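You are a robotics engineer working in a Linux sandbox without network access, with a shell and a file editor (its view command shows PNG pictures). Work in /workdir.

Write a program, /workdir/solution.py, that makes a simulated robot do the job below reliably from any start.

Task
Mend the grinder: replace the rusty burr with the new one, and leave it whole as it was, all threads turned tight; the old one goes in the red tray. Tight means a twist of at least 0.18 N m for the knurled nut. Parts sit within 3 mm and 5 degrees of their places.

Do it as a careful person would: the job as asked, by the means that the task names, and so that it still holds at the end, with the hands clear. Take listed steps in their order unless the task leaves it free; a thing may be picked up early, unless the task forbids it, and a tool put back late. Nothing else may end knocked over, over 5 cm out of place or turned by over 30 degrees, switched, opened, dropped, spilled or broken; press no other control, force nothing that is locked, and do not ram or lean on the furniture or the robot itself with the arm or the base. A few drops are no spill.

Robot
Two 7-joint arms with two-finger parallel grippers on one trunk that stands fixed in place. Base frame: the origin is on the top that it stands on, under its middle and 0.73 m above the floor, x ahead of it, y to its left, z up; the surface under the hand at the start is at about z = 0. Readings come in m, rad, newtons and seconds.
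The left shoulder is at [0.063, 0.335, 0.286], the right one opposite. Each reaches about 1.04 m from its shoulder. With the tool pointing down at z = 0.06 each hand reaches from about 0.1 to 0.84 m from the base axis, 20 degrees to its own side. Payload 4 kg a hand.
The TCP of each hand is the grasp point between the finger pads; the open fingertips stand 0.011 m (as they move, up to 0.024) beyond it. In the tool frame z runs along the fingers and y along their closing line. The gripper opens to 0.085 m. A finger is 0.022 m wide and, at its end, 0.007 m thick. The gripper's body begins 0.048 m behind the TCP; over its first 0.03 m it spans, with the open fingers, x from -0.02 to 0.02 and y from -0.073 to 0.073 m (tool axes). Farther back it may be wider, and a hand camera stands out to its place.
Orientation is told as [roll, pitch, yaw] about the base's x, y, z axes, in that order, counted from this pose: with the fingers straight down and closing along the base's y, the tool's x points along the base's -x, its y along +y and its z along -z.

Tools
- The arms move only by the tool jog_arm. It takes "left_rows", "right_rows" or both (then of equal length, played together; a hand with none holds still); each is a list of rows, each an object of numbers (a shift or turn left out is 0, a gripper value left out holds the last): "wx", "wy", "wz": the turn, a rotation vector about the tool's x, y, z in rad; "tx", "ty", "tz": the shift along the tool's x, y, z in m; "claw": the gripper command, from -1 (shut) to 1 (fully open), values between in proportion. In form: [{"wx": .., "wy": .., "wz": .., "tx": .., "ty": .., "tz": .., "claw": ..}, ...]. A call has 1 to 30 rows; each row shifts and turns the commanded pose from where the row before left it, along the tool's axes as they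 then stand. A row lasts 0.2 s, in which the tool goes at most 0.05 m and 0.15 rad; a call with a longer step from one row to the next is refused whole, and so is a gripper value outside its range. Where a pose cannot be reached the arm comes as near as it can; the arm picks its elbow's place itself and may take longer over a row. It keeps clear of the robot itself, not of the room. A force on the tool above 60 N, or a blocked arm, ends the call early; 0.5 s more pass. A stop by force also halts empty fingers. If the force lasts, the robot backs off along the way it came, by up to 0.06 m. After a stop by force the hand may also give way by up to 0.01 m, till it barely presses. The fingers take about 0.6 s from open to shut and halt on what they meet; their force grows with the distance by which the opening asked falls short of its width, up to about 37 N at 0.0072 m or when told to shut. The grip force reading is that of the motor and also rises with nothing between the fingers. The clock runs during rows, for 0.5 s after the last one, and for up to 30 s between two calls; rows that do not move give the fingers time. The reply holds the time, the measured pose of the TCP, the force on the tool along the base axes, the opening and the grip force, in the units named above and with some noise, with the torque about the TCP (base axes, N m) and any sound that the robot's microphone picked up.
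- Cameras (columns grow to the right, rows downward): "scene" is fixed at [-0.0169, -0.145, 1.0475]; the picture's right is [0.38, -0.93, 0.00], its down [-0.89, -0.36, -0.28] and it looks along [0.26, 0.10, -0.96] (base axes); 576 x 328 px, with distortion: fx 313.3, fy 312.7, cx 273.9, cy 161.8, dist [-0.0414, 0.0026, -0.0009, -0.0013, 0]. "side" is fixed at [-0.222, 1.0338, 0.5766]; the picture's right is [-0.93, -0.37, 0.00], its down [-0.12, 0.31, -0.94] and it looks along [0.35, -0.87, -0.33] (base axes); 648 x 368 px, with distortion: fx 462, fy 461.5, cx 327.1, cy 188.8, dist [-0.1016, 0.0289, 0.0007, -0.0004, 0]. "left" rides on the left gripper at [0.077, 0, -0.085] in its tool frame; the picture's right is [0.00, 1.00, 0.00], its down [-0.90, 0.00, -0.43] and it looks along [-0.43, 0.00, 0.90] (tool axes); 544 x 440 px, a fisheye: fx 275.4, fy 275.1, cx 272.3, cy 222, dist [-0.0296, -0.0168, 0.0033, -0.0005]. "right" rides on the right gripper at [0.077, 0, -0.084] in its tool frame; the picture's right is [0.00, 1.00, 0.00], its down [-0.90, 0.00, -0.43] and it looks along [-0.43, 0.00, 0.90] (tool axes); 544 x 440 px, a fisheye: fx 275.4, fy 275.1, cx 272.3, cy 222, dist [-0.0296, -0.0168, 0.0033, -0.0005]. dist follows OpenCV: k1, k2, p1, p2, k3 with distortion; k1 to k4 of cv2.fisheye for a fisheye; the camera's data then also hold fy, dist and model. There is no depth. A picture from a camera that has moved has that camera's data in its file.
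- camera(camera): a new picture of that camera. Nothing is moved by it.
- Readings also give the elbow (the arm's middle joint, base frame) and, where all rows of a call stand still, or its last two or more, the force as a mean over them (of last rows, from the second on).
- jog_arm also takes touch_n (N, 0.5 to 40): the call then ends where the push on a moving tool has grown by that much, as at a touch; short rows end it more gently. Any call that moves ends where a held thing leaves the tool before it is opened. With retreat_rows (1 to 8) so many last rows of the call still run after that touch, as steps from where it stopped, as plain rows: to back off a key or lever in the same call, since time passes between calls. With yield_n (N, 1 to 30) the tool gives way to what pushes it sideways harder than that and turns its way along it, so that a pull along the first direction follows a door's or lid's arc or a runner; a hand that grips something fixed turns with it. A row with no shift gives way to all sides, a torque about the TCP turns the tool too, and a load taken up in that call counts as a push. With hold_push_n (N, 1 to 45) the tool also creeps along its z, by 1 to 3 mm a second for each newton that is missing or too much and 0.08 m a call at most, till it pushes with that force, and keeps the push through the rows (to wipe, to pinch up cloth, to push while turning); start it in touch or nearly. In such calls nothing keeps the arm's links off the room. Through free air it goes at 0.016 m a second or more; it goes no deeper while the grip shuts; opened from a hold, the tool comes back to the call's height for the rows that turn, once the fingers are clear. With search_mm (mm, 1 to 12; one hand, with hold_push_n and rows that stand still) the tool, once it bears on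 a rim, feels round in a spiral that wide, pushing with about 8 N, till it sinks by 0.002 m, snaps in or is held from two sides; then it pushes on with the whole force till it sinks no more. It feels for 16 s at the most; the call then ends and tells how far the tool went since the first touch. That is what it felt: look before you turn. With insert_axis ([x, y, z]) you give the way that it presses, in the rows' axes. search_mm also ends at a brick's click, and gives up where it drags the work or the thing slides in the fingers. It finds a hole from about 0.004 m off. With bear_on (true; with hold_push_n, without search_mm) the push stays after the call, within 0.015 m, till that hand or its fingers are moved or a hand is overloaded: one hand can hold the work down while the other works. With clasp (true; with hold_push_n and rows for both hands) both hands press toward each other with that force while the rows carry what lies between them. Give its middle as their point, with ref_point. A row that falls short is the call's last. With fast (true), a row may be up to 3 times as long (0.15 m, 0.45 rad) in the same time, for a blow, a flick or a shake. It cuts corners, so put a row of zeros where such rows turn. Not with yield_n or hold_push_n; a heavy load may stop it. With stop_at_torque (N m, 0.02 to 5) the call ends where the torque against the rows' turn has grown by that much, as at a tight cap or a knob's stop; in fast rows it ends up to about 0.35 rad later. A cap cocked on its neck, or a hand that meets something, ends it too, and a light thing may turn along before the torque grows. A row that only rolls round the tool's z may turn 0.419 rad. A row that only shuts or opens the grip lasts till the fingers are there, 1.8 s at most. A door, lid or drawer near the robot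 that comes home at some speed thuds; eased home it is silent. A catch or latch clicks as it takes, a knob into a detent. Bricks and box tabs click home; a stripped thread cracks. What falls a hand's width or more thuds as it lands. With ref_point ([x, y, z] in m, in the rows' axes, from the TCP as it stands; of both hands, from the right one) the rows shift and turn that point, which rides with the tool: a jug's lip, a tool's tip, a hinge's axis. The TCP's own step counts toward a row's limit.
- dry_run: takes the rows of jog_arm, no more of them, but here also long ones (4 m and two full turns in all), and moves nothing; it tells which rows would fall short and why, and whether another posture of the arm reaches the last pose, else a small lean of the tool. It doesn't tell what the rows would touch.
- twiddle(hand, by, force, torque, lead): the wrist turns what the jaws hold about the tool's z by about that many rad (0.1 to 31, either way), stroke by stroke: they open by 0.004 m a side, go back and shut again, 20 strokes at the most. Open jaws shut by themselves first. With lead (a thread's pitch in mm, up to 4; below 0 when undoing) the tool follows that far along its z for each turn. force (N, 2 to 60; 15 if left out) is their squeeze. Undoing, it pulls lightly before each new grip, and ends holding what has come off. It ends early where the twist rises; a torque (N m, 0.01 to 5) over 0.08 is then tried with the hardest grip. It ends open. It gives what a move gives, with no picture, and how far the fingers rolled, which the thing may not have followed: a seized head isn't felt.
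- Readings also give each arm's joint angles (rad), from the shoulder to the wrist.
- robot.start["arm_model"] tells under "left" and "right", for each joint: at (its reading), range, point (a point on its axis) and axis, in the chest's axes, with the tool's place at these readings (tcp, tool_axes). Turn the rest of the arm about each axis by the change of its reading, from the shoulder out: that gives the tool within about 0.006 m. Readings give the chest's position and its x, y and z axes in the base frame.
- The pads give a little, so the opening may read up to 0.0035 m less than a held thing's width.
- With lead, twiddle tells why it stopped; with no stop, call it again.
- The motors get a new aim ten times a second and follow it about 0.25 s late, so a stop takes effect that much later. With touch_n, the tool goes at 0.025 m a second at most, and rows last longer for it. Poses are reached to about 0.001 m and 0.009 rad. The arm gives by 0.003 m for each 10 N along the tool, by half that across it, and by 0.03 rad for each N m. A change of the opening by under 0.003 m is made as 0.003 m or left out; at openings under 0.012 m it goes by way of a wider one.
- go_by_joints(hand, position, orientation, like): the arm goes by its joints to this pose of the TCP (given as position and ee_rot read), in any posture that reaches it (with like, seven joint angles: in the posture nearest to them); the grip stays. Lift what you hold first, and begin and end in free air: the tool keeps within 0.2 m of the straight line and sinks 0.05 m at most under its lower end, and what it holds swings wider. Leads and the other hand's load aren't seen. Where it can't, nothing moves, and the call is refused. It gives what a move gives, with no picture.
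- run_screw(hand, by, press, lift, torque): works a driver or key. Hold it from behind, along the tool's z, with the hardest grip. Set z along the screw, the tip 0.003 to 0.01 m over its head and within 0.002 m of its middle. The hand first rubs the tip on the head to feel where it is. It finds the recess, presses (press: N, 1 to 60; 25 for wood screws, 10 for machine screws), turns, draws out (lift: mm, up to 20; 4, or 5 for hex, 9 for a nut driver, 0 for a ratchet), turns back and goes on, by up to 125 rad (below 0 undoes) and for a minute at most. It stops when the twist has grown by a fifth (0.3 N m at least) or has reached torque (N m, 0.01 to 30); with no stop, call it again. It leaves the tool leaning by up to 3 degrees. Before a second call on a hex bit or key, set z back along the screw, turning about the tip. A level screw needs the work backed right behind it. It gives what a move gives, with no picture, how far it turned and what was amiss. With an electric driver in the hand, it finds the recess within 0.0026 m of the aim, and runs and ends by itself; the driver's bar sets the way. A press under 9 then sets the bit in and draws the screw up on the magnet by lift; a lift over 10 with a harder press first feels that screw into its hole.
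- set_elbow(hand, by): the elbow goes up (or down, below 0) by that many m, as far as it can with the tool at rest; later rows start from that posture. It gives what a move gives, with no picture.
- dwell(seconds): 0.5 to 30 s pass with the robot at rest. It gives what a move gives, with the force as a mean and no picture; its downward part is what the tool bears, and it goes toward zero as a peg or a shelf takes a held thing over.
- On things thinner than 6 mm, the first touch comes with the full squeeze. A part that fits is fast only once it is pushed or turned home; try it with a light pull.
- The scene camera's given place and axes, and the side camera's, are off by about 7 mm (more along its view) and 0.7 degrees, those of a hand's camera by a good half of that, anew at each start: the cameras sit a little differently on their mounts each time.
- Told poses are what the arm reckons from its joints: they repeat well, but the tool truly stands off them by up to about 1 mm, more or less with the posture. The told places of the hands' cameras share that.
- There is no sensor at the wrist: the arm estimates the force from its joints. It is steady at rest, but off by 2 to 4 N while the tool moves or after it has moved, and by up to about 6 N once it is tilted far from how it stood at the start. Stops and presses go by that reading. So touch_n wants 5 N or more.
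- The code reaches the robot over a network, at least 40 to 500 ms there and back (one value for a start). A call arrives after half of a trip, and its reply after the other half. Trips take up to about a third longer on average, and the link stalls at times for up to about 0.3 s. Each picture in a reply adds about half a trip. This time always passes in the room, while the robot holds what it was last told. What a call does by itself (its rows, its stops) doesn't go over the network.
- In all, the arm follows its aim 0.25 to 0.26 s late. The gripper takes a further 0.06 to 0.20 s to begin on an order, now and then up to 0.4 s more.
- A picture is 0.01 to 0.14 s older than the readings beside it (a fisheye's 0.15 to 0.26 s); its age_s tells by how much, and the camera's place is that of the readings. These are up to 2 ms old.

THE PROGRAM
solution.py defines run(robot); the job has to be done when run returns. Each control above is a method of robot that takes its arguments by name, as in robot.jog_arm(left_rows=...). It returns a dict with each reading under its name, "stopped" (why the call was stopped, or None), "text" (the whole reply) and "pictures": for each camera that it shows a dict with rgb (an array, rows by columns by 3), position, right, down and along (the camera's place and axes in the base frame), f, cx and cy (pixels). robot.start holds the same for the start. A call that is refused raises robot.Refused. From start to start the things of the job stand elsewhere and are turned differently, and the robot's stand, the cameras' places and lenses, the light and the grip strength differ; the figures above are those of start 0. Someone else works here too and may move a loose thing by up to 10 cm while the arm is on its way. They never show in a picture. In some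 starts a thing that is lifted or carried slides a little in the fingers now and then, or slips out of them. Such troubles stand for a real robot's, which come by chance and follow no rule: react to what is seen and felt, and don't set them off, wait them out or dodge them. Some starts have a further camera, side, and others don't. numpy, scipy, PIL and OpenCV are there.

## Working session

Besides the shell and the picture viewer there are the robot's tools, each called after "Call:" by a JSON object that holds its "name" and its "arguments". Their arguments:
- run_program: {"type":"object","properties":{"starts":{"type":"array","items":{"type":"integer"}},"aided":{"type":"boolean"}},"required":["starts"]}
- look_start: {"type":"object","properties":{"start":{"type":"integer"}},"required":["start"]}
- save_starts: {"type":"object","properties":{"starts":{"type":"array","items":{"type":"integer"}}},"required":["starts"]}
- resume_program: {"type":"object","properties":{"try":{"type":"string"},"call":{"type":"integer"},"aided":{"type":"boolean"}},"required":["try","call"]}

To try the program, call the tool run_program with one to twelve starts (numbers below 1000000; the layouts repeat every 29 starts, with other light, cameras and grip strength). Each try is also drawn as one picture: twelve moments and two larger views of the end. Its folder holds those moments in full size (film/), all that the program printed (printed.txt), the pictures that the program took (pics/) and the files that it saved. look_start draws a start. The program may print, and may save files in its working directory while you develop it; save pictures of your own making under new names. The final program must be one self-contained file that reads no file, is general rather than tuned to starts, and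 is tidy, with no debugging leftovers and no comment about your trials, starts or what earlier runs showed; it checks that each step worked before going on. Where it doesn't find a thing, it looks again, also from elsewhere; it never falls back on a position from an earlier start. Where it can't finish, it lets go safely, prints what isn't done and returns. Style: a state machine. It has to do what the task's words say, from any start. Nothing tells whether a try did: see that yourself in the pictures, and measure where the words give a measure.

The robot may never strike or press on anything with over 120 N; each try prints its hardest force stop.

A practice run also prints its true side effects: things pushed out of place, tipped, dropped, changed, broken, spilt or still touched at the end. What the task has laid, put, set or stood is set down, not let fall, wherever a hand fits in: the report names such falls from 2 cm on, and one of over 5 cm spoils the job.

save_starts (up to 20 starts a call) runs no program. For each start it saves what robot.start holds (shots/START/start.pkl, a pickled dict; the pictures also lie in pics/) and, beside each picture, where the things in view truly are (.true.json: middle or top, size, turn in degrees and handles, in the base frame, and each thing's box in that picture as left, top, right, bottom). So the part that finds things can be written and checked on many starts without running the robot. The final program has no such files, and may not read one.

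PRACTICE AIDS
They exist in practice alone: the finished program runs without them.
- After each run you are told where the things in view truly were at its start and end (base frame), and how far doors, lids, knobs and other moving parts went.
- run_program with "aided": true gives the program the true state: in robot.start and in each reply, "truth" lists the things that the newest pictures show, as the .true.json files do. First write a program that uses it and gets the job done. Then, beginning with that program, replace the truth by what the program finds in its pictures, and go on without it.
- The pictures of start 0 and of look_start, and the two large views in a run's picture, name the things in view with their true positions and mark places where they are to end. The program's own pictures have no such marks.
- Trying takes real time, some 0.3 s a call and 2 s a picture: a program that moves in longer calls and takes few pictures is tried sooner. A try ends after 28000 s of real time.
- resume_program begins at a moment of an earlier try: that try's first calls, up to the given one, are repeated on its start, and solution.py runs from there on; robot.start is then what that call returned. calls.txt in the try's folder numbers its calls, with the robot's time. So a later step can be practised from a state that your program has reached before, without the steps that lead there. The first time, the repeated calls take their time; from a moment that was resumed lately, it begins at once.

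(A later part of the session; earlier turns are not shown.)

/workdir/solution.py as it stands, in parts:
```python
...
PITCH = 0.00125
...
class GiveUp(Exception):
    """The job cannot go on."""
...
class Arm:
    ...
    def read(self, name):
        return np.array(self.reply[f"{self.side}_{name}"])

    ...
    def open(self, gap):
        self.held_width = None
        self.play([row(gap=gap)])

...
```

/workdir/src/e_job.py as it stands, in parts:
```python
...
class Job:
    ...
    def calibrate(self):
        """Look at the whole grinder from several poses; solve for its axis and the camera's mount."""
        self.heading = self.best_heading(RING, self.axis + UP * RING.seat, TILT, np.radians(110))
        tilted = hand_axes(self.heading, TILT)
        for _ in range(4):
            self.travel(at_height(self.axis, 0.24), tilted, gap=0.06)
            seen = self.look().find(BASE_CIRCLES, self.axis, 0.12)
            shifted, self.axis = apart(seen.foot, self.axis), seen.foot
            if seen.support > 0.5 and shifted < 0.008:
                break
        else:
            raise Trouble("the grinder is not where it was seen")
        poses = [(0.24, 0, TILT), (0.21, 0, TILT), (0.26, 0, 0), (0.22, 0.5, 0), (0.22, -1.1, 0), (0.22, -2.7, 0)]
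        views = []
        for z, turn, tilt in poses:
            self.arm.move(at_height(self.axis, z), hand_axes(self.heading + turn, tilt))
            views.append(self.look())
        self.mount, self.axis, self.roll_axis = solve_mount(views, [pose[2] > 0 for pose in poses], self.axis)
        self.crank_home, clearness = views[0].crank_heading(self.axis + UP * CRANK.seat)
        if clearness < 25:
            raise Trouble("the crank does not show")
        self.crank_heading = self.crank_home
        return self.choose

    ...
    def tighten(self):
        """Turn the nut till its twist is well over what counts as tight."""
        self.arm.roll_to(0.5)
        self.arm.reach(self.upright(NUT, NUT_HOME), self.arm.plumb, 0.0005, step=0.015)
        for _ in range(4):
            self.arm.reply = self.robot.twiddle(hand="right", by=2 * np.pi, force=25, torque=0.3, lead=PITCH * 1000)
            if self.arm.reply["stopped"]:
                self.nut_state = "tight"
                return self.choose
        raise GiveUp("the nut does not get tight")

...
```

```bash
cd /workdir && cat src/b_view.py src/d_room.py dev/dbg.py build.py
```

```text
# ---------------------------------------------------------------- seeing

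@dataclass
class Sighting:
    foot: np.ndarray
    support: float   # the share of the expected edges that was found
    size: float      # the radius of the first circle as seen, over its nominal one


class View:
    """A picture of a hand camera. The mount corrects the camera's told place and axes."""

    def __init__(self, picture, mount):
        self.picture = picture
        self.image = cv2.GaussianBlur(picture["rgb"].astype(np.float32), (0, 0), 0.6)
        self.remount(mount)

    def remount(self, mount):
        axes = np.stack([self.picture[key] for key in ("right", "down", "along")], 1)
        self.origin = self.picture["position"] + axes @ mount[:3]
        self.axes = axes @ Rotation.from_rotvec(mount[3:]).as_matrix()

    def project(self, points):
        picture = self.picture
        rays = (points - self.origin) @ self.axes
        off_axis = np.hypot(rays[..., 0], rays[..., 1]) + 1e-12
        angle = np.minimum(np.arctan2(off_axis, rays[..., 2]), 1.5)
        scale = angle * np.polyval([*picture["dist"][3::-1], 1.0], angle ** 2) / off_axis
        return rays[..., :2] * scale[..., None] * (picture["f"], picture["fy"]) + (picture["cx"], picture["cy"])

    def sample(self, pixels):
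        """The colours at a two-dimensional array of pixel places; black outside the picture."""
        return cv2.remap(self.image, pixels.astype(np.float32), None, cv2.INTER_CUBIC)

    def pixel_size(self, point):
        return np.linalg.norm(point - self.origin) / self.picture["f"]

    def plan(self, centre, cells, cell):
        """The level plane round a point as seen from above: its colours and its points."""
        steps = np.arange(-cells, cells + 1) * cell
        points = centre + np.stack([*np.meshgrid(steps, steps), np.zeros((len(steps),) * 2)], -1)
        return self.sample(self.project(points)), points

    def circle_scores(self, circles, foot, reach):
        """For places round a foot: how well the picture's edges run along these circles (up to 1)."""
        cell = self.pixel_size(foot + UP * circles[0][1])
        cells = int(reach / cell) + 1
        angles = np.arange(360) * np.pi / 180
        total = 0.0
        for radius, height in circles:
            pad = int(radius / cell) + 2
            colours, points = self.plan(foot + UP * height, cells + pad, cell)
            gx, gy = (cv2.Sobel(colours, cv2.CV_32F, *order) / 8 for order in ((1, 0), (0, 1)))
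            energy = (gx * gx + gy * gy).sum(2) + 100
            spots = np.round(pad + level(angles)[:, :2] * radius / cell).astype(int)
            for field, weights in (((gx * gx - gy * gy).sum(2), np.cos(2 * angles)),
                                   ((2 * gx * gy).sum(2), np.sin(2 * angles))):
                kernel = np.zeros((2 * pad + 1,) * 2, np.float32)
                np.add.at(kernel, (spots[:, 1], spots[:, 0]), weights / len(angles))
                total = total + cv2.filter2D(field / energy, -1, kernel)[pad:-pad, pad:-pad]
        return total / len(circles), points[pad:-pad, pad:-pad] - UP * height

    def edges(self, centre, radius, reach):
        """The strongest edge within reach pixels of each point of a circle: (directions, pixels, normals)."""
        outward = level(np.arange(72) * np.pi / 36)
        pixels = self.project(centre + radius * outward)
        along = self.project(centre + radius * outward + 1e-4 * np.cross(UP, outward)) - pixels
        normals = along[:, ::-1] * (1, -1) / np.linalg.norm(along, axis=1, keepdims=True)
        offsets = np.arange(-reach - 0.5, reach + 0.51, 0.125)
        colours = self.sample(pixels[:, None] + offsets[:, None] * normals[:, None])
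        contrast = np.linalg.norm(colours[:, 8:] - colours[:, :-8], axis=2)
        best = contrast.argmax(1)
        clear = (best > 0) & (best < contrast.shape[1] - 1) & (contrast.max(1) > 7)
        return outward[clear], (pixels + offsets[best + 4, None] * normals)[clear], normals[clear]

    def misfit(self, centre, radius, edges):
        outward, pixels, normals = edges
        return ((self.project(centre + radius * outward) - pixels) * normals).sum(1)

    def fit(self, circles, foot, free=np.eye(3)[:2]):
        """Fit circles to the edges near them, shifting their foot along the free directions."""
        radii, heights = np.array(circles).T
        cell = self.pixel_size(foot + UP * heights[0])
        state = np.zeros(len(free) + len(circles))

        def shapes(x):
            centres = foot + cell * x[:len(free)] @ free + heights[:, None] * UP
            return list(zip(centres, radii + cell * x[len(free):]))

        def misfits(x):
            return [self.misfit(*shape, edge) for shape, edge in zip(shapes(x), found)]

        for reach in (3.0, 2.0, 1.5):
            found = [self.edges(*shape, reach) for shape in shapes(state)]
            state = least_squares(lambda x: np.concatenate([*misfits(x), 0.01 * x, 0.5 * x[len(free):]]),
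                                  state, loss="soft_l1", f_scale=0.4).x
        support = np.mean([(abs(misfit) < 0.7).sum() / 72 for misfit in misfits(state)])
        centre, radius = shapes(state)[0]
        return Sighting(centre - UP * heights[0], support, radius / radii[0])

    def find(self, circles, foot, reach):
        """The best match for these circles within reach of a foot."""
        scores, feet = self.circle_scores(circles, foot, reach)
        return self.fit(circles, feet.reshape(-1, 3)[scores.argmax()])

    def patches(self, colour, z):
        """The patches of a colour on the table, largest first, as (middle, short side, long side)."""
        cell = 0.002
        colours, points = self.plan(at_height(TABLE.mean(0), z), 220, cell)
        on_table = ((points[..., :2] > TABLE[0]) & (points[..., :2] < TABLE[1])).all(2)
        mask = (colour(*np.moveaxis(colours, 2, 0)) & on_table).astype(np.uint8)
        mask = cv2.morphologyEx(mask, cv2.MORPH_OPEN, np.ones((2, 2), np.uint8), anchor=(0, 0))
        mask = cv2.morphologyEx(mask, cv2.MORPH_CLOSE, np.ones((7, 7), np.uint8))
        outlines, _ = cv2.findContours(mask, cv2.RETR_EXTERNAL, cv2.CHAIN_APPROX_SIMPLE)
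        boxes = [cv2.minAreaRect(outline) for outline in sorted(outlines, key=cv2.contourArea, reverse=True)]
        return [(points[0, 0] + cell * np.array([*middle, 0]), cell * min(sides), cell * max(sides))
                for middle, sides, _ in boxes]

    def surrounded(self, foot, colour):
        """Whether a colour shows ahead of, behind and beside a place."""
        colours = self.sample(self.project(foot + 0.026 * level(np.arange(24) * np.pi / 12)[None]))
        shown = colour(*np.moveaxis(colours, 2, 0))[0]
        return (shown & np.roll(shown, 12)).sum() >= 4

    def crank_heading(self, foot):
        """The way that the crank's arm points from its hub, and how clear that is."""
        headings = np.radians(np.arange(0, 360, 0.5))
        out, across = level(headings)[:, None], level(headings + np.pi / 2)[:, None]
        arm = foot + UP * 0.011 + np.linspace(0.02, 0.055, 15)[:, None] * out

        def strip(offset):
            return self.sample(self.project(arm + offset * across))

        sides = [np.median(np.linalg.norm(strip(side * 0.0035) - strip(side * 0.0075), axis=2), 1)
                 for side in (1, -1)]
        knob = foot + UP * (KNOB_HEIGHT - KNOB_RADIUS) + KNOB_OUT * out + 0.006 * level(np.arange(8) * np.pi / 4)
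        brown = is_brown(*np.moveaxis(self.sample(self.project(knob)), 2, 0)).mean(1)
        scores = np.minimum(*sides) * brown
        best = headings[scores.argmax()]
        weights = np.maximum(scores - 0.6 * scores.max(), 0) * (abs(wrap(headings - best)) < 0.2) + 1e-9
        return best + np.average(wrap(headings - best), weights=weights), scores.max()


def is_green(red, green, blue):
    return (green > 1.15 * red + 3) & (green > blue)


def is_blue(red, green, blue):
    return (blue > 1.3 * red + 10) & (blue > 1.15 * green + 15)


def is_red(red, green, blue):
    return (red > 1.3 * green + 20) & (red - green > 3.5 * (green - blue))


def is_brown(red, green, blue):
    return (red > 1.2 * green + 5) & (red - green > 1.3 * (green - blue)) & (green < 140)


# ---------------------------------------------------------------- room to move

TABLE = np.array([[0.08, -0.40], [0.44, 0.40]])
WRIST = np.array([0.0, 0.0, -0.31])                 # the wrist's centre in the tool frame
HEADINGS = np.radians(np.arange(20, 201, 5))        # within the last joint's range
ROBOT_POSTS = [(0.06, 0.33, 0.055, 0.4), (0.06, -0.33, 0.055, 0.4), (0.0, 0.0, 0.08, 0.12), (-0.03, 0.0, 0.06, 0.6)]


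def hand_balls(gap):
    """The open hand and the wrist as balls (x, y, z, radius) in the tool frame."""
    pad = gap / 2 + 0.004
    finger = [(pad, 0.010, 0.011), (pad + 0.004, -0.010, 0.013), (pad / 2 + 0.026, -0.035, 0.02), (0.045, -0.062, 0.025)]
    return np.array([(0.0, side * y, z, radius) for y, z, radius in finger for side in (1, -1)]
                    + [(0.0, 0.0, z, 0.046) for z in np.arange(-0.10, -0.32, -0.035)]
                    + [(0.0, 0.0, -0.07, 0.03), (0.077, 0.0, -0.095, 0.03)])


def opening(part):
    return part.width + 0.022


def room_at(points, posts):
    """The distance of points from upright posts, each (x, y, radius, top)."""
    posts = np.array(posts)
    aside = apart(points[..., None, :], posts[:, :3]) - posts[:, 2]
    above = points[..., None, 2] - posts[:, 3]
    outside = np.hypot(np.maximum(aside, 0), np.maximum(above, 0))
    return np.where(outside > 0, outside, np.maximum(aside, above)).min(-1)


def hand_room(part, feet, headings, tilt, posts, front):
    """The clearance of a hand that takes a part at these feet, for each heading.

    Beyond x = front stands the counter with the slanting leaflet. A wrist too near the shoulder
    counts as a lack of clearance too.
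    """
    axes, balls = hand_axes(headings, tilt), hand_balls(opening(part))
    tools = np.asarray(feet)[..., None, :] - axes @ grasp_offset(part, tilt)
    centres = tools[..., None, :] + np.einsum("hij,bj->hbi", axes, balls[:, :3])
    counter = 0.8 * (front + 0.7 * np.maximum(centres[..., 2] - 0.17, 0) - centres[..., 0])
    room = (np.minimum(room_at(centres, posts), counter) - balls[:, 3]).min(-1)
    wrists = tools + axes @ WRIST - SHOULDER
    wrists[..., 2] = np.maximum(wrists[..., 2], 0)
    return np.minimum(room, np.linalg.norm(wrists, axis=-1) - 0.255)


def crowding(room):
    """The cost of little clearance, comparable to metres of way."""
    return 10 * np.maximum(0.025 - room, 0) + 100 * np.maximum(0.008 - room, 0)



# ================= development wrapper =================
import pickle as _pk
_run=run
def _short(t):
    return ' | '.join(l for l in t.split('\n') if l and not l.startswith(('left_','right_','chest','time_s','right joints allow','left joints allow','truth')))[:420]
def _p(t): print(t.replace(', ',',').replace("'",''))
class _Proxy:
    def __init__(s,r):
        s._r=r; s.start=r.start; s.Refused=r.Refused; s.n=0; s.last=r.start; s.job=None; s.state=''; s.calls=0; s.T={}
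    def __getattr__(s,name):
        f=getattr(s._r,name)
        def g(**k):
            o=f(**k); s.calls+=1
            if name=='camera':
                P=dict(o['pictures'][k['camera']]); j=s.job; s.n+=1
                rgb=P.pop('rgb'); tag=f'v{s.n:03d}'
                cv2.imwrite(tag+'.png',rgb[...,::-1])
                st=dict(state=s.state,held=j.held and j.held.name,mount=j.mount,axis=j.axis,roll_axis=j.roll_axis,offset=j.offset,stack=[p.name for p in j.stack])
                _pk.dump((P,{a:b for a,b in s.last.items() if a not in('pictures','truth')},o.get('truth'),st),open(tag+'.pkl','wb'))
                ch=''
                for t in o.get('truth') or []:
                    c=t.get('centre') or t.get('top'); key=(tuple(c),t.get('yaw'),t.get('tilt'))
                    old=s.T.get(t['name'])
                    if old is not None and (max(abs(np.subtract(old[0],key[0])))>0.0015 or abs((old[1] or 0)-(key[1] or 0))>1 or old[2]!=key[2]): s.T[t['name']]=key; ch+=f" {t['name']}{list(c)} y{t.get('yaw')} t{t.get('tilt')};"
                    s.T.setdefault(t['name'],key)
                _p(f'  #{s.calls} {tag}'+ch)
                return o
            if 'right_position' in o:
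                s.last=o; rows=k.get('right_rows') or k.get('left_rows') or []
                ex={a:b for a,b in k.items() if not a.endswith('_rows')}
                e=np.degrees(o['right_ee_rot']).round(1)
                stp=o['stopped']; stp='' if not stp else ' TOUCH' if 'as much as was asked' in stp else ' STOP:'+_short(o['text'])
                _p(f"  #{s.calls} {o['time_s']:.0f}s {name[:4].replace('jog_','')}{len(rows) or ''} {ex or ''} {(np.array(o['right_position'])*1e3).round(1).tolist()} {e.tolist()} F{o['right_contact_force']} Tz{o['right_ft_torque'][2]} g{o['right_finger_gap']*1e3:.1f} q{np.round(o['right_joint angles'],1)[[0,1,2,6]].tolist()}"+stp+(' >>'+_short(o['text']) if (not stp and _short(o['text']) not in('','stopped: None','stopped: no')) else ''))
            return o
        return g
def _wrap(cls,name,fmt):
    f=getattr(cls,name)
    def g(self,*a,**k):
        r=f(self,*a,**k); print('   .'+name,fmt(self,a,r)); return r
    g.__name__=name; setattr(cls,name,g)
def _mm(x): return (np.asarray(x)*1e3).round(1).tolist()
_wrap(View,'find',lambda s,a,r:f'r{a[0][0][0]} {_mm(r.foot)} su{r.support:.2f} x{r.size:.3f}')
_wrap(View,'crank_heading',lambda s,a,r:f'{np.degrees(r[0]):.1f} {r[1]:.0f}')
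_wrap(Job,'gauge',lambda s,a,r:f'{_mm(s.offset-grasp_offset(s.held,s.tilt))}')
_wrap(Job,'nut_height',lambda s,a,r:f'{r*1e3:.2f}')
_wrap(Job,'free_place',lambda s,a,r:f'{_mm(r.foot)} {np.degrees(r.heading):.0f}')
def _state(name):
    f=getattr(Job,name)
    def g(self):
        self.robot.state=name
        print(f"== {name} held={self.held and self.held.name} top={self.stack[-1].name if self.stack else None} call {self.robot.calls}")
        _pk.dump({k:v for k,v in _plain(self).items()},open(f'job{self.robot.calls:04d}.pkl','wb'))
        return f(self)
    g.__name__=name; setattr(Job,name,g)
_PARTS={p.name:p for p in (OLD_BURR,*STACK)}
def _plain(j):
    d={k:v for k,v in j.__dict__.items() if k not in('robot','arm')}
    d['stack']=[p.name for p in j.stack]; d['held']=j.held and j.held.name
    d['lying']={p.name:dict(v.__dict__) for p,v in j.lying.items()}
    return d
for _n in STATES_DBG: _state(_n)
_init=Job.__init__
def _i(self,robot):
    _init(self,robot); robot.job=self
    if RESUME is not None:
        d=_pk.loads(RESUME); d['stack']=[_PARTS[n] for n in d['stack']]; d['held']=_PARTS.get(d['held']); d['lying']={_PARTS[n]:Place(**v) for n,v in d['lying'].items()}
        self.__dict__.update(d); self.survey=self.choose
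        if self.held: self.arm.held_width=self.held.width
Job.__init__=_i
def run(robot):
    _run(_Proxy(robot))
import sys
src=''.join(open('/workdir/src/'+f).read() for f in ('a_head.py','b_view.py','c_arm.py','d_room.py','e_job.py'))
open('/workdir/dev/main.py','w').write(src)
a=sys.argv[1:]
if a and a[0]!='final':
    res=[x for x in a if x.endswith('.pkl')]; extra=[x for x in a if x.endswith('.py')]
    src+='\nRESUME=%r\n'%(open(res[0],'rb').read() if res else None)
    import re
    body=src.split('# ---- states')[1].split('# ---- steps')[0]
    src+='STATES_DBG=%r\n'%[n for n in re.findall(r'def (\w+)\(self\)',body) if n!='choose']
    src+=open('/workdir/dev/dbg.py').read()
    for e in extra: src+='\n'+open(e).read()
open('/workdir/solution.py','w').write(src)
```

```bash
cd /workdir && cat dev/p1.py | head -70; for s in 3 2 27; do grep -E "^(MODE|  E)" runs/010_start$s/printed.txt | head -24; echo; done
```

```text
def _tr(job):
    o=job.robot._r.camera(camera='right'); return ' '.join(f"{t['name'][:9]} {t['centre']} y{t.get('yaw')}" for t in o['truth'] if t['name'] in('knurled nut','grinder crank','iron spice grinder'))
def probe(self):
    arm=self.arm; rng=np.random.default_rng(0); axes=hand_axes(self.heading,TILT); off=grasp_offset(NUT,TILT)
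    raw=self.robot._r; proxy=self.robot; arm.robot=raw
    self.travel(at_height(self.axis,0.27),axes)
    T=at_height(self.axis,0.215)
    err=lambda: (arm.position+arm.axes@off-T)
    for mode in (0,0.6,1.0):
        print('MODE',mode)
        for i in range(6):
            arm.move(T-axes@off+[*rng.uniform(-.03,.03,2),0.03],axes)
            arm.move(T-axes@off+UP*0.03,axes); e=[err()]
            arm.move(T-axes@off+UP*0.014,axes,step=0.02); e.append(err())
            for k in range(4):
                d=-mode*err()*[1,1,0]-UP*0.003
                arm.play([row(arm.axes.T@d)]); e.append(err())
            arm.lift(-0.005,step=0.001); e.append(err())
            print('  E',' '.join(f'{x[0]*1e3:+.1f},{x[1]*1e3:+.1f}' for x in e))
    arm.robot=proxy
    self.round_nut(NUT_HOME); print('TR',_tr(self))
    arm.shut(NUT.width)
    for i in range(5):
        arm.play([row(turn=(0,0,-0.03)),row(),row(),row()]); print('TR',_tr(self))
    arm.roll(-2.5); arm.open(NUT.width+0.01); print('TR',_tr(self))
    for tq in (0.2,0.3,0.3,0.4,0.5,0.7,1.0):
        arm.reply=self.robot.twiddle(hand='right',by=4,force=25,torque=tq,lead=1.25); print('TR',tq,_tr(self))
    arm.lift(0.05)
    return None
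Job.unscrew=probe
MODE 0
  E +0.5,+0.6 -1.3,+0.4 -0.7,+0.4 -0.4,+0.3 -0.6,+0.1 -0.5,+0.2 -0.0,-0.5
  E -0.7,-0.1 +0.4,-0.1 +0.9,-0.1 +0.9,-0.1 +1.0,-0.2 +0.9,-0.2 +0.3,-0.2
  E +0.2,+0.3 -0.4,-0.8 +0.0,-0.7 -0.1,-0.7 +0.2,-0.8 -0.1,-0.9 -0.2,-1.2
  E +0.3,+0.3 +0.5,-0.6 +0.8,-0.4 +1.1,-0.3 +0.5,+0.3 +0.4,+0.1 +0.0,-0.2
  E +0.4,-0.7 -0.7,+0.1 -0.2,+0.3 -0.4,+0.4 -0.2,+0.4 -0.2,+0.1 -0.3,+0.2
  E -0.7,+0.5 -0.2,+0.3 -0.0,+0.5 +0.1,+0.7 -0.1,+0.4 +0.2,+0.5 -0.0,-0.5
MODE 0.6
  E -0.2,+0.2 -0.2,-0.7 +0.2,+0.4 +0.6,+0.4 +0.2,+0.3 -0.4,-0.6 -0.4,-0.2
  E -0.7,-0.3 +0.9,+0.1 +0.2,+0.3 +0.6,-0.0 -0.3,-0.0 -0.0,-0.0 -0.3,+0.1
  E -0.4,-0.3 -0.1,-0.5 +0.4,+0.4 +0.4,+0.2 +0.4,-0.0 +0.0,-0.0 -0.4,-0.0
  E +0.2,-0.1 -0.3,-0.2 -0.1,-0.3 +0.1,-0.3 +0.1,-0.3 -0.0,-0.2 -0.1,-0.1
  E -0.4,+0.8 +0.4,-0.4 +0.4,-0.5 -0.1,-0.2 +0.0,-0.4 -0.6,+0.2 -0.3,+0.1
  E -0.0,+0.2 -0.2,+0.2 +0.2,+0.3 +0.2,-0.7 -0.2,-0.3 -0.2,+0.1 -0.4,-0.6
MODE 1.0
  E -0.1,-0.0 -0.1,+0.1 -0.4,-0.0 +1.1,+0.1 -0.5,-0.2 -0.3,-0.1 -0.3,-0.1
  E +0.2,-0.4 +0.6,+0.3 -0.6,+0.4 +0.6,-0.8 -1.0,+0.7 +0.6,-0.4 +0.4,-0.4
  E -0.3,+0.5 +0.3,-0.4 -0.4,+0.4 -0.1,+0.6 +0.4,-0.8 -0.5,+0.9 -0.4,-0.1
  E -0.2,-0.6 +0.4,+0.4 -0.7,+0.4 +0.6,-0.7 -0.5,+0.4 -0.1,+0.3 +0.6,+0.0
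  E -0.1,-0.5 -0.3,+0.2 -0.0,+0.1 +0.5,-0.1 -0.6,+0.1 +0.0,-0.2 +0.7,-0.6
  E -0.4,+0.7 +0.4,-0.1 +0.5,+0.2 -0.0,+0.1 -0.2,+0.2 -0.6,-0.6 +0.1,-0.4

MODE 0
  E +0.0,-0.9 +0.0,+0.9 +0.4,+1.1 +0.5,+0.8 +0.2,+0.9 +0.4,+1.0 +0.1,+1.1
  E -0.1,+0.4 -0.5,-0.8 +0.2,-0.2 +0.0,-0.3 +0.1,-0.1 +0.1,-0.4 +0.0,-0.1
  E +0.2,-0.7 -0.7,+0.5 -0.5,+0.2 -0.3,+0.4 -0.0,+0.5 -0.2,+0.4 -0.0,-0.3
  E +0.2,-0.2 -0.9,+0.1 -0.8,-0.0 -0.7,+0.2 -0.8,+0.3 -0.4,+0.2 +0.0,-0.3
  E +0.1,-0.0 -0.8,-0.1 +0.4,+0.2 -0.5,+0.0 +0.0,+0.1 +0.4,+0.1 -0.0,-0.1
  E +0.1,+0.0 -0.3,+0.2 +0.2,+0.5 +0.4,+0.8 +0.4,+0.7 +0.4,+0.7 +0.5,-0.0
MODE 0.6
  E +0.4,-0.1 +0.1,+0.3 +0.1,+0.5 +0.5,+0.4 -0.5,-0.4 +0.5,-0.3 -0.0,-0.2
  E -0.3,+0.1 +0.2,-0.2 +0.2,-0.6 -0.2,+0.8 +0.4,-0.4 +0.5,+0.6 -0.1,-0.2
  E -0.1,-0.0 -0.1,-0.0 -0.1,+0.0 +0.2,+0.2 +0.3,+0.1 -0.3,+0.4 -0.5,+0.4
  E -0.2,+0.2 -0.5,-0.0 +0.3,+0.7 -0.2,-0.7 -0.0,+0.5 +0.2,-0.7 +0.5,-0.3
  E +0.1,-0.1 -0.6,+0.1 +0.3,+0.6 +0.4,+0.5 -0.4,-0.5 +0.1,-0.2 +0.0,-0.1
  E -0.4,-0.3 +0.3,+0.3 -0.0,+0.5 +0.1,+0.4 +0.0,-0.0 +0.3,-0.1 -0.2,-0.5
MODE 1.0
  E -0.2,+0.4 +0.9,+0.1 -0.4,-0.4 -0.6,+0.7 +0.1,-0.1 +0.5,-0.0 +0.3,-0.6
  E +0.7,-0.4 -0.9,+0.3 +1.2,-0.5 -0.2,+1.4 +0.1,-1.2 -0.4,+0.8 +0.2,-0.2
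  E +0.4,-0.5 -0.3,+0.1 -0.0,+0.5 -0.0,+0.5 +0.4,-0.9 +0.0,+0.2 -0.1,+0.3
  E -0.2,+0.0 +0.2,+0.6 +0.1,+0.0 +0.4,+0.1 -0.6,-0.1 -0.1,-0.1 -0.1,-0.4
  E -0.0,+0.0 -0.1,+0.3 +0.0,-0.1 -0.1,-0.2 +0.1,+0.0 +0.0,-0.1 +0.2,+0.0
  E +0.1,-0.1 +0.1,+0.3 +0.1,-0.4 -0.2,-0.3 -0.3,+0.8 +0.5,-0.4 +0.5,+0.1

MODE 0
  E -0.0,+0.0 -0.5,+0.6 -0.6,+0.5 -0.2,+0.7 -0.0,+0.7 +0.1,+0.6 -0.6,+0.4
  E +0.2,+0.9 +0.4,-0.2 +0.4,-0.1 -0.7,-0.6 -0.1,-0.7 -0.1,-0.4 +0.3,-0.4
  E +0.1,-0.1 +0.0,+0.7 +0.2,-0.1 +0.3,+0.0 +0.4,+0.2 +0.5,+0.2 +0.6,+0.2
  E +0.3,-0.1 -0.2,-0.1 -0.3,-0.3 -0.1,-0.3 -0.0,-0.1 +0.1,-0.1 -0.2,-0.4
  E +0.4,-0.4 +0.8,+0.2 +0.0,-0.2 +0.4,-0.4 +0.7,-0.1 +0.6,-0.0 +1.1,-0.6
  E -0.7,+0.4 -0.1,+0.3 -0.1,+0.7 -0.2,+0.7 -0.3,+0.4 +0.6,+0.5 +0.3,-0.2
MODE 0.6
  E +0.6,-0.1 -0.1,-0.5 +1.1,+0.0 -0.8,+0.7 +0.1,+0.3 +0.3,+0.5 +0.0,-1.0
  E +0.4,+0.8 -0.1,-0.3 -0.3,-0.1 -0.4,-0.1 +0.0,-0.1 +0.2,-0.1 -0.2,+0.0
  E +0.6,-0.4 -0.6,+1.1 -0.2,+0.1 -0.0,+0.3 +0.2,+0.1 +0.2,+0.0 +0.1,+0.3
  E -0.3,-0.1 +0.5,+0.3 +0.6,+0.4 -0.0,-0.1 +0.1,+0.1 +0.2,+0.0 -0.0,-0.4
  E +0.1,-0.0 +0.6,+0.1 +0.5,-0.1 +0.3,-0.0 +0.1,+0.1 -0.3,+0.4 -0.3,+0.1
  E +0.2,+0.4 +0.4,-0.5 +0.3,-0.4 -0.4,-0.3 +0.3,+0.2 +0.4,+0.4 +0.2,+0.6
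MODE 1.0
  E +0.5,-0.1 +0.1,+0.0 +0.3,+0.0 -0.6,-0.5 -0.1,+0.9 +0.4,-0.1 +0.4,-1.0
  E +0.6,-0.4 +0.2,+0.3 +0.1,+0.3 -0.1,-0.9 -0.7,+0.2 +0.2,+0.5 +0.3,+0.8
  E +0.0,+0.2 -0.0,-0.2 -0.3,-0.3 +0.9,+0.1 -0.6,+0.7 +0.3,-0.5 +0.1,-0.5
  E -0.5,-0.1 +0.3,+0.0 +0.3,+0.2 -0.5,-0.5 +0.7,+0.1 -0.5,+0.7 -0.5,+0.2
  E +0.4,-0.0 -0.5,-0.4 +0.1,+0.4 +0.1,+0.4 -0.8,-0.1 +0.8,-0.4 +0.6,-0.1
  E -0.2,+0.5 +0.7,-0.1 -1.1,+0.1 +1.0,-0.3 +0.3,+0.6 -0.3,-0.7 -1.0,-0.6
```

```bash
cd /workdir && python - <<'E'
import re
p='src/e_job.py'; s=open(p).read()
old=s[s.index("        for _ in range(4):\n            self.arm.reply = self.robot.twiddle"):s.index("        raise GiveUp(\"the nut does not get tight\")")]
new='''        confirmed = 0
        for _ in range(6):
            self.arm.reply = self.robot.twiddle(hand="right", by=2 * np.pi, force=25, torque=0.3, lead=PITCH * 1000)
            confirmed = confirmed + 1 if self.arm.reply["stopped"] else 0
            if confirmed == 2:
                self.nut_state = "tight"
                return self.choose
'''
s=s.replace(old,new); open(p,'w').write(s)
E
python build.py dbg && python -c "import ast;ast.parse(open('solution.py').read())"
```

```text
(no output)
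```

Call:
{"name": "run_program", "arguments": {"starts": [1,3,4,6,7,9,10,11], "aided": true}}

```text
start 1: the program ran to its end; ended at 803 s after 525 calls; force stops 0; side effects: none; picture: runs/011_start1/film.png
truly, at the start (base frame, m): iron spice grinder middle [0.321, 0.101, 0.089], turned 73.0 degrees; new burr middle [0.247, 0.255, 0.019], turned -85.0 degrees; ring burr middle [0.321, 0.101, 0.082], turned 73.0 degrees; brass hopper middle [0.321, 0.101, 0.112], turned 73.0 degrees; hopper lid middle [0.321, 0.101, 0.14], turned 73.0 degrees; grinder crank middle [0.332, 0.137, 0.17], turned 73.0 degrees; knurled nut middle [0.321, 0.101, 0.172], turned 73.0 degrees; scrap top [0.227, -0.277, 0.004], turned -107.0 degrees; grinder leaflet middle [0.602, -0.03, 0.303], turned -90.0 degrees; coffee mill drawer middle [0.64, 0.243, 0.214], slid to -0.0 (shut 0.0, open 0.07); coffee mill middle [0.64, 0.27, 0.253], turned 0.0 degrees; coffee mill crank middle [0.698, 0.27, 0.358], turned to -0.0 degrees (shut 0.0, open 360.0); blue spares dish middle [0.247, 0.255, 0.006], turned -85.0 degrees; red tray middle [0.227, -0.277, 0.011], turned -107.0 degrees
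truly, at the end (base frame, m): iron spice grinder middle [0.321, 0.101, 0.089], turned 73.0 degrees; new burr middle [0.322, 0.101, 0.085], turned -59.0 degrees; ring burr middle [0.321, 0.101, 0.082], turned 72.0 degrees; brass hopper middle [0.321, 0.101, 0.112], turned 65.0 degrees; hopper lid middle [0.322, 0.101, 0.14], turned 73.0 degrees; grinder crank middle [0.334, 0.136, 0.17], turned 70.0 degrees; knurled nut middle [0.321, 0.101, 0.172], turned -159.0 degrees; rusty burr middle [0.224, -0.278, 0.019], turned 128.0 degrees; scrap top [0.227, -0.277, 0.004], turned -107.0 degrees; grinder leaflet middle [0.602, -0.03, 0.303], turned -90.0 degrees; pepper mill crank middle [0.635, 0.51, 0.314], turned to 0.0 degrees (shut 0.0, open 360.0); pepper mill middle [0.6, 0.51, 0.23], turned 0.0 degrees; blue spares dish middle [0.247, 0.255, 0.006], turned -85.0 degrees; coffee mill drawer middle [0.64, 0.243, 0.214], slid to -0.0 (shut 0.0, open 0.07); coffee mill middle [0.64, 0.27, 0.253], turned 0.0 degrees
truly, parts that move: coffee mill drawer slides from 0 (shut) to 70 (open) mm: -0 at the start, -0 to -0 on the way, -0 at the end; coffee mill crank turns from 0 (shut) to 360 (open) degrees: -0 at the start, -0 to -0 on the way, -0 at the end; pepper mill crank turns from 0 (shut) to 360 (open) degrees: 0 at the start, 0 to 0 on the way, 0 at the end
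1,0.172] y-21.0 t0;
   .nut_height 0.65
== tighten held=None top=nut call 506
  #507 754s 8  [321.2,99.6,191.9] [-0.3,0.2,-92.1] F[-0.4,-0.7,-1.8] Tz-0.04 g36.1 q[0.5,0.7,-0.9,0.0]
  #508 755s 2  [321.7,101.0,191.4] [0.3,0.1,-91.9] F[-0.3,-0.6,-0.7] Tz0.02 g36.1 q[0.5,0.7,-0.9,0.0]
  #509 756s 2  [321.1,100.3,192.3] [0.3,0.1,-91.9] F[-0.6,-0.1,-1.0] Tz-0.01 g36.1 q[0.5,0.7,-0.9,0.0]
  #510 773s twid {hand: right,by: 6.283185307179586,force: 25,torque: 0.3,lead: 1.25} [321.2,100.2,192.3] [0.2,-0.1,-164.7] F[-2.4,0.4,-0.7] Tz0.12 g38.9 q[0.7,0.6,-0.5,-1.0] STOP:fingers rolled: 2.094 | strokes: 3 | stopped: the twist at the wrist rose to the torque asked for
  #511 785s twid {hand: right,by: 6.283185307179586,force: 25,torque: 0.3,lead: 1.25} [320.6,100.2,192.3] [0.2,-0.1,-165.2] F[-1.9,-0.1,-0.6] Tz-0.09 g40.3 q[0.7,0.6,-0.5,-1.0] STOP:fingers rolled: 0.017 | strokes: 2 | stopped: the twist at the wrist rose to the torque asked for
== inspect held=None top=nut call 511
  #512 786s 1  [320.6,100.2,192.3] [0.2,-0.1,-165.2] F[-1.9,0.0,-0.7] Tz-0.08 g36.4 q[0.7,0.6,-0.5,-1.0]
  #513 788s 5  [320.6,100.8,191.8] [-0.2,0.2,87.4] F[-1.4,0.1,0.2] Tz-0.13 g36.4 q[1.6,0.7,1.0,-2.1]
  #514 789s 2  [322.0,99.8,193.0] [0.3,0.0,87.5] F[-1.1,0.6,-0.6] Tz-0.06 g36.4 q[1.6,0.7,1.0,-2.1]
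  #515 790s 2  [322.0,100.0,191.8] [0.3,0.0,87.5] F[-0.9,0.9,-0.6] Tz-0.08 g36.4 q[1.6,0.7,1.0,-2.1]
  #516 791s 2  [321.0,100.4,191.7] [-0.2,0.2,87.5] F[0.3,0.5,-0.4] Tz-0.11 g36.4 q[1.6,0.7,1.0,-2.1]
  #517 792s 2  [321.8,100.3,192.3] [0.1,-0.4,87.5] F[-0.3,0.2,-1.2] Tz-0.03 g36.4 q[1.6,0.7,1.0,-2.1]
  #518 v085 grinder crank[0.334,0.136,0.17] y70.0 t0; knurled nut[0.321,0.101,0.172] y-159.0 t0;
   .nut_height -0.33
nut -0.3 mm from its first height
  #519 794s 1  [321.9,100.7,227.2] [0.0,-0.5,87.4] F[-0.5,-0.2,-1.8] Tz-0.04 g36.4 q[1.6,0.7,1.0,-2.1]
  #520 797s 8  [321.8,100.9,226.4] [0.1,0.1,-92.1] F[-1.3,0.2,-0.8] Tz0.11 g36.4 q[0.4,0.9,-1.4,-0.2]
  #521 799s 7  [321.1,99.3,227.3] [0.2,42.1,-79.9] F[-2.2,2.7,0.1] Tz-0.18 g60.5 q[-0.2,1.1,-1.7,-0.1]
  #522 800s 2  [322.3,100.8,214.9] [0.1,42.0,-80.0] F[-1.2,2.1,0.9] Tz-0.07 g60.5 q[-0.2,1.2,-1.7,-0.1]
  #523 v086
   .find r0.055 [321.8, 100.5, 0.0] su0.89 x0.999
   .crank_heading 69.6 179
crank -2.5 degrees from its first heading
  #524 801s 1  [322.4,100.8,215.1] [0.2,42.0,-79.9] F[-1.2,2.1,1.0] Tz-0.07 g60.5 q[-0.2,1.2,-1.7,-0.1]
  #525 802s 4  [323.0,100.7,320.4] [0.2,42.0,-79.9] F[-0.6,2.4,-2.7] Tz-0.09 g60.5 q[-0.2,1.0,-1.9,0.0]
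done

start 3: the program ran to its end; ended at 642 s after 436 calls; force stops 0; side effects: none; picture: runs/011_start3/film.png
truly, at the start (base frame, m): iron spice grinder middle [0.318, -0.028, 0.089], turned 107.0 degrees; new burr middle [0.224, 0.248, 0.019], turned -105.0 degrees; ring burr middle [0.318, -0.028, 0.082], turned 107.0 degrees; brass hopper middle [0.318, -0.028, 0.112], turned 107.0 degrees; hopper lid middle [0.318, -0.028, 0.14], turned 107.0 degrees; grinder crank middle [0.306, 0.008, 0.17], turned 107.0 degrees; knurled nut middle [0.318, -0.028, 0.172], turned 107.0 degrees; scrap top [0.209, -0.283, 0.004], turned -108.0 degrees; grinder leaflet middle [0.549, -0.026, 0.303], turned -90.0 degrees; coffee mill crank middle [0.648, 0.27, 0.358], turned to -0.0 degrees (shut 0.0, open 360.0); coffee mill drawer middle [0.59, 0.243, 0.214], slid to -0.0 (shut 0.0, open 0.07); coffee mill middle [0.59, 0.27, 0.253], turned 0.0 degrees; red tray middle [0.209, -0.283, 0.011], turned -108.0 degrees
truly, at the end (base frame, m): iron spice grinder middle [0.317, -0.028, 0.089], turned 108.0 degrees; new burr middle [0.317, -0.029, 0.085], turned -77.0 degrees; ring burr middle [0.317, -0.028, 0.082], turned 111.0 degrees; brass hopper middle [0.317, -0.028, 0.112], turned 108.0 degrees; hopper lid middle [0.316, -0.028, 0.14], turned 109.0 degrees; grinder crank middle [0.306, 0.008, 0.17], turned 107.0 degrees; knurled nut middle [0.317, -0.028, 0.172], turned -106.0 degrees; rusty burr middle [0.203, -0.284, 0.019], turned 148.0 degrees; scrap top [0.209, -0.283, 0.004], turned -108.0 degrees; grinder leaflet middle [0.549, -0.026, 0.303], turned -90.0 degrees; pepper mill crank middle [0.585, 0.51, 0.314], turned to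 0.0 degrees (shut 0.0, open 360.0); pepper mill middle [0.55, 0.51, 0.23], turned 0.0 degrees; coffee mill crank middle [0.648, 0.27, 0.358], turned to -0.0 degrees (shut 0.0, open 360.0); coffee mill middle [0.59, 0.27, 0.253], turned 0.0 degrees; coffee mill drawer middle [0.59, 0.243, 0.214], slid to -0.0 (shut 0.0, open 0.07); red tray middle [0.209, -0.283, 0.011], turned -108.0 degrees
truly, parts that move: coffee mill crank turns from 0 (shut) to 360 (open) degrees: -0 at the start, -0 to -0 on the way, -0 at the end; coffee mill drawer slides from 0 (shut) to 70 (open) mm: -0 at the start, -0 to -0 on the way, -0 at the end; pepper mill crank turns from 0 (shut) to 360 (open) degrees: 0 at the start, 0 to 0 on the way, 0 at the end
.6,-1.7]
  #417 v070 knurled nut[0.317,-0.028,0.172] y-100.0 t0;
   .nut_height 0.45
== tighten held=None top=nut call 417
  #418 599s 8  [316.6,-28.4,191.5] [0.3,0.1,-101.6] F[0.4,-0.9,-2.1] Tz0.04 g36.0 q[0.3,0.4,-0.7,0.1]
  #419 600s 2  [316.3,-28.3,191.3] [-0.3,0.0,-101.8] F[0.3,-0.2,-1.5] Tz0.08 g36.0 q[0.3,0.4,-0.7,0.2]
  #420 600s 2  [317.2,-28.4,192.2] [-0.3,0.0,-101.8] F[-0.1,0.0,-1.5] Tz0.03 g36.0 q[0.3,0.4,-0.7,0.2]
  #421 602s 2  [317.2,-27.1,192.3] [0.2,0.1,-101.3] F[-0.5,0.0,-0.8] Tz0.06 g36.0 q[0.3,0.4,-0.7,0.2]
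  #422 602s 2  [316.5,-27.9,192.1] [0.2,0.1,-101.3] F[0.2,0.8,-1.5] Tz-0.06 g36.0 q[0.3,0.4,-0.7,0.2]
  #423 614s twid {hand: right,by: 6.283185307179586,force: 25,torque: 0.3,lead: 1.25} [316.9,-27.9,191.8] [0.1,0.2,-103.1] F[0.4,0.4,-0.3] Tz-0.01 g38.7 q[0.3,0.4,-0.7,0.1] STOP:fingers rolled: 0.0 | strokes: 2 | stopped: the twist at the wrist rose to the torque asked for
  #424 626s twid {hand: right,by: 6.283185307179586,force: 25,torque: 0.3,lead: 1.25} [316.9,-27.7,191.8] [0.1,0.2,-105.7] F[0.2,-1.3,0.9] Tz0.04 g38.7 q[0.3,0.4,-0.7,0.1] STOP:fingers rolled: 0.017 | strokes: 2 | stopped: the twist at the wrist rose to the torque asked for
== inspect held=None top=nut call 424
  #425 627s 1  [316.9,-27.7,191.7] [0.1,0.2,-105.7] F[0.3,-1.3,0.9] Tz0.04 g35.6 q[0.3,0.4,-0.7,0.1]
  #426 630s 8  [317.1,-26.7,192.0] [-0.5,-0.2,78.3] F[0.9,-0.1,-1.3] Tz-0.01 g35.6 q[1.8,0.9,1.6,-1.7]
  #427 631s 2  [316.9,-29.0,192.0] [0.4,0.0,78.4] F[-1.0,0.7,-1.3] Tz-0.04 g35.6 q[1.8,0.9,1.6,-1.7]
  #428 632s 2  [316.9,-27.8,192.0] [0.4,0.0,78.4] F[-1.5,-0.6,-0.6] Tz-0.04 g35.6 q[1.8,0.9,1.6,-1.7]
  #429 v071 knurled nut[0.317,-0.028,0.172] y-106.0 t0;
   .nut_height 0.97
nut +1.0 mm from its first height
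  #430 633s 1  [316.6,-27.7,227.3] [0.4,-0.1,78.4] F[-0.1,-0.9,-0.9] Tz0.0 g35.6 q[1.8,0.8,1.7,-1.7]
  #431 636s 8  [317.0,-27.4,226.9] [0.0,0.1,-100.9] F[0.5,-0.2,-1.1] Tz0.01 g35.6 q[0.4,0.4,-0.7,0.2]
  #432 638s 8  [316.2,-30.8,227.0] [0.0,41.8,-69.9] F[0.0,-0.4,-3.2] Tz-0.05 g59.5 q[-0.6,0.7,-1.3,1.3]
  #433 639s 2  [316.4,-30.7,214.9] [-0.1,41.8,-70.0] F[-1.3,-0.4,-2.1] Tz-0.09 g59.5 q[-0.5,0.7,-1.3,1.3]
  #434 v072
   .find r0.055 [316.3, -30.2, 0.0] su0.89 x1.007
   .crank_heading 107.4 150
crank -0.2 degrees from its first heading
  #435 640s 1  [316.4,-30.7,215.1] [-0.1,41.8,-70.0] F[-1.3,-0.4,-2.1] Tz-0.1 g59.5 q[-0.5,0.7,-1.3,1.3]
  #436 642s 4  [316.5,-30.2,319.8] [-0.2,42.2,-70.2] F[-1.4,-1.4,-4.0] Tz-0.18 g59.5 q[-0.7,0.6,-1.5,1.3]
done

start 4: the program ran to its end; ended at 735 s after 403 calls; force stops 0; side effects: none; picture: runs/011_start4/film.png
truly, at the start (base frame, m): iron spice grinder middle [0.214, 0.003, 0.089], turned 88.0 degrees; new burr middle [0.224, 0.229, 0.019], turned -114.0 degrees; ring burr middle [0.214, 0.003, 0.082], turned 88.0 degrees; brass hopper middle [0.214, 0.003, 0.112], turned 88.0 degrees; hopper lid middle [0.214, 0.003, 0.14], turned 88.0 degrees; grinder crank middle [0.216, 0.041, 0.17], turned 88.0 degrees; knurled nut middle [0.214, 0.003, 0.172], turned 88.0 degrees; scrap top [0.213, -0.294, 0.004], turned -72.0 degrees; grinder leaflet middle [0.549, -0.03, 0.303], turned -90.0 degrees; coffee mill drawer middle [0.59, 0.243, 0.214], slid to -0.0 (shut 0.0, open 0.07); coffee mill middle [0.59, 0.27, 0.253], turned 0.0 degrees; coffee mill crank middle [0.648, 0.27, 0.358], turned to -0.0 degrees (shut 0.0, open 360.0); blue spares dish middle [0.224, 0.229, 0.006], turned -114.0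 degrees; sponge middle [0.72, 0.17, 0.186], turned 170.0 degrees; red tray middle [0.213, -0.294, 0.011], turned -72.0 degrees
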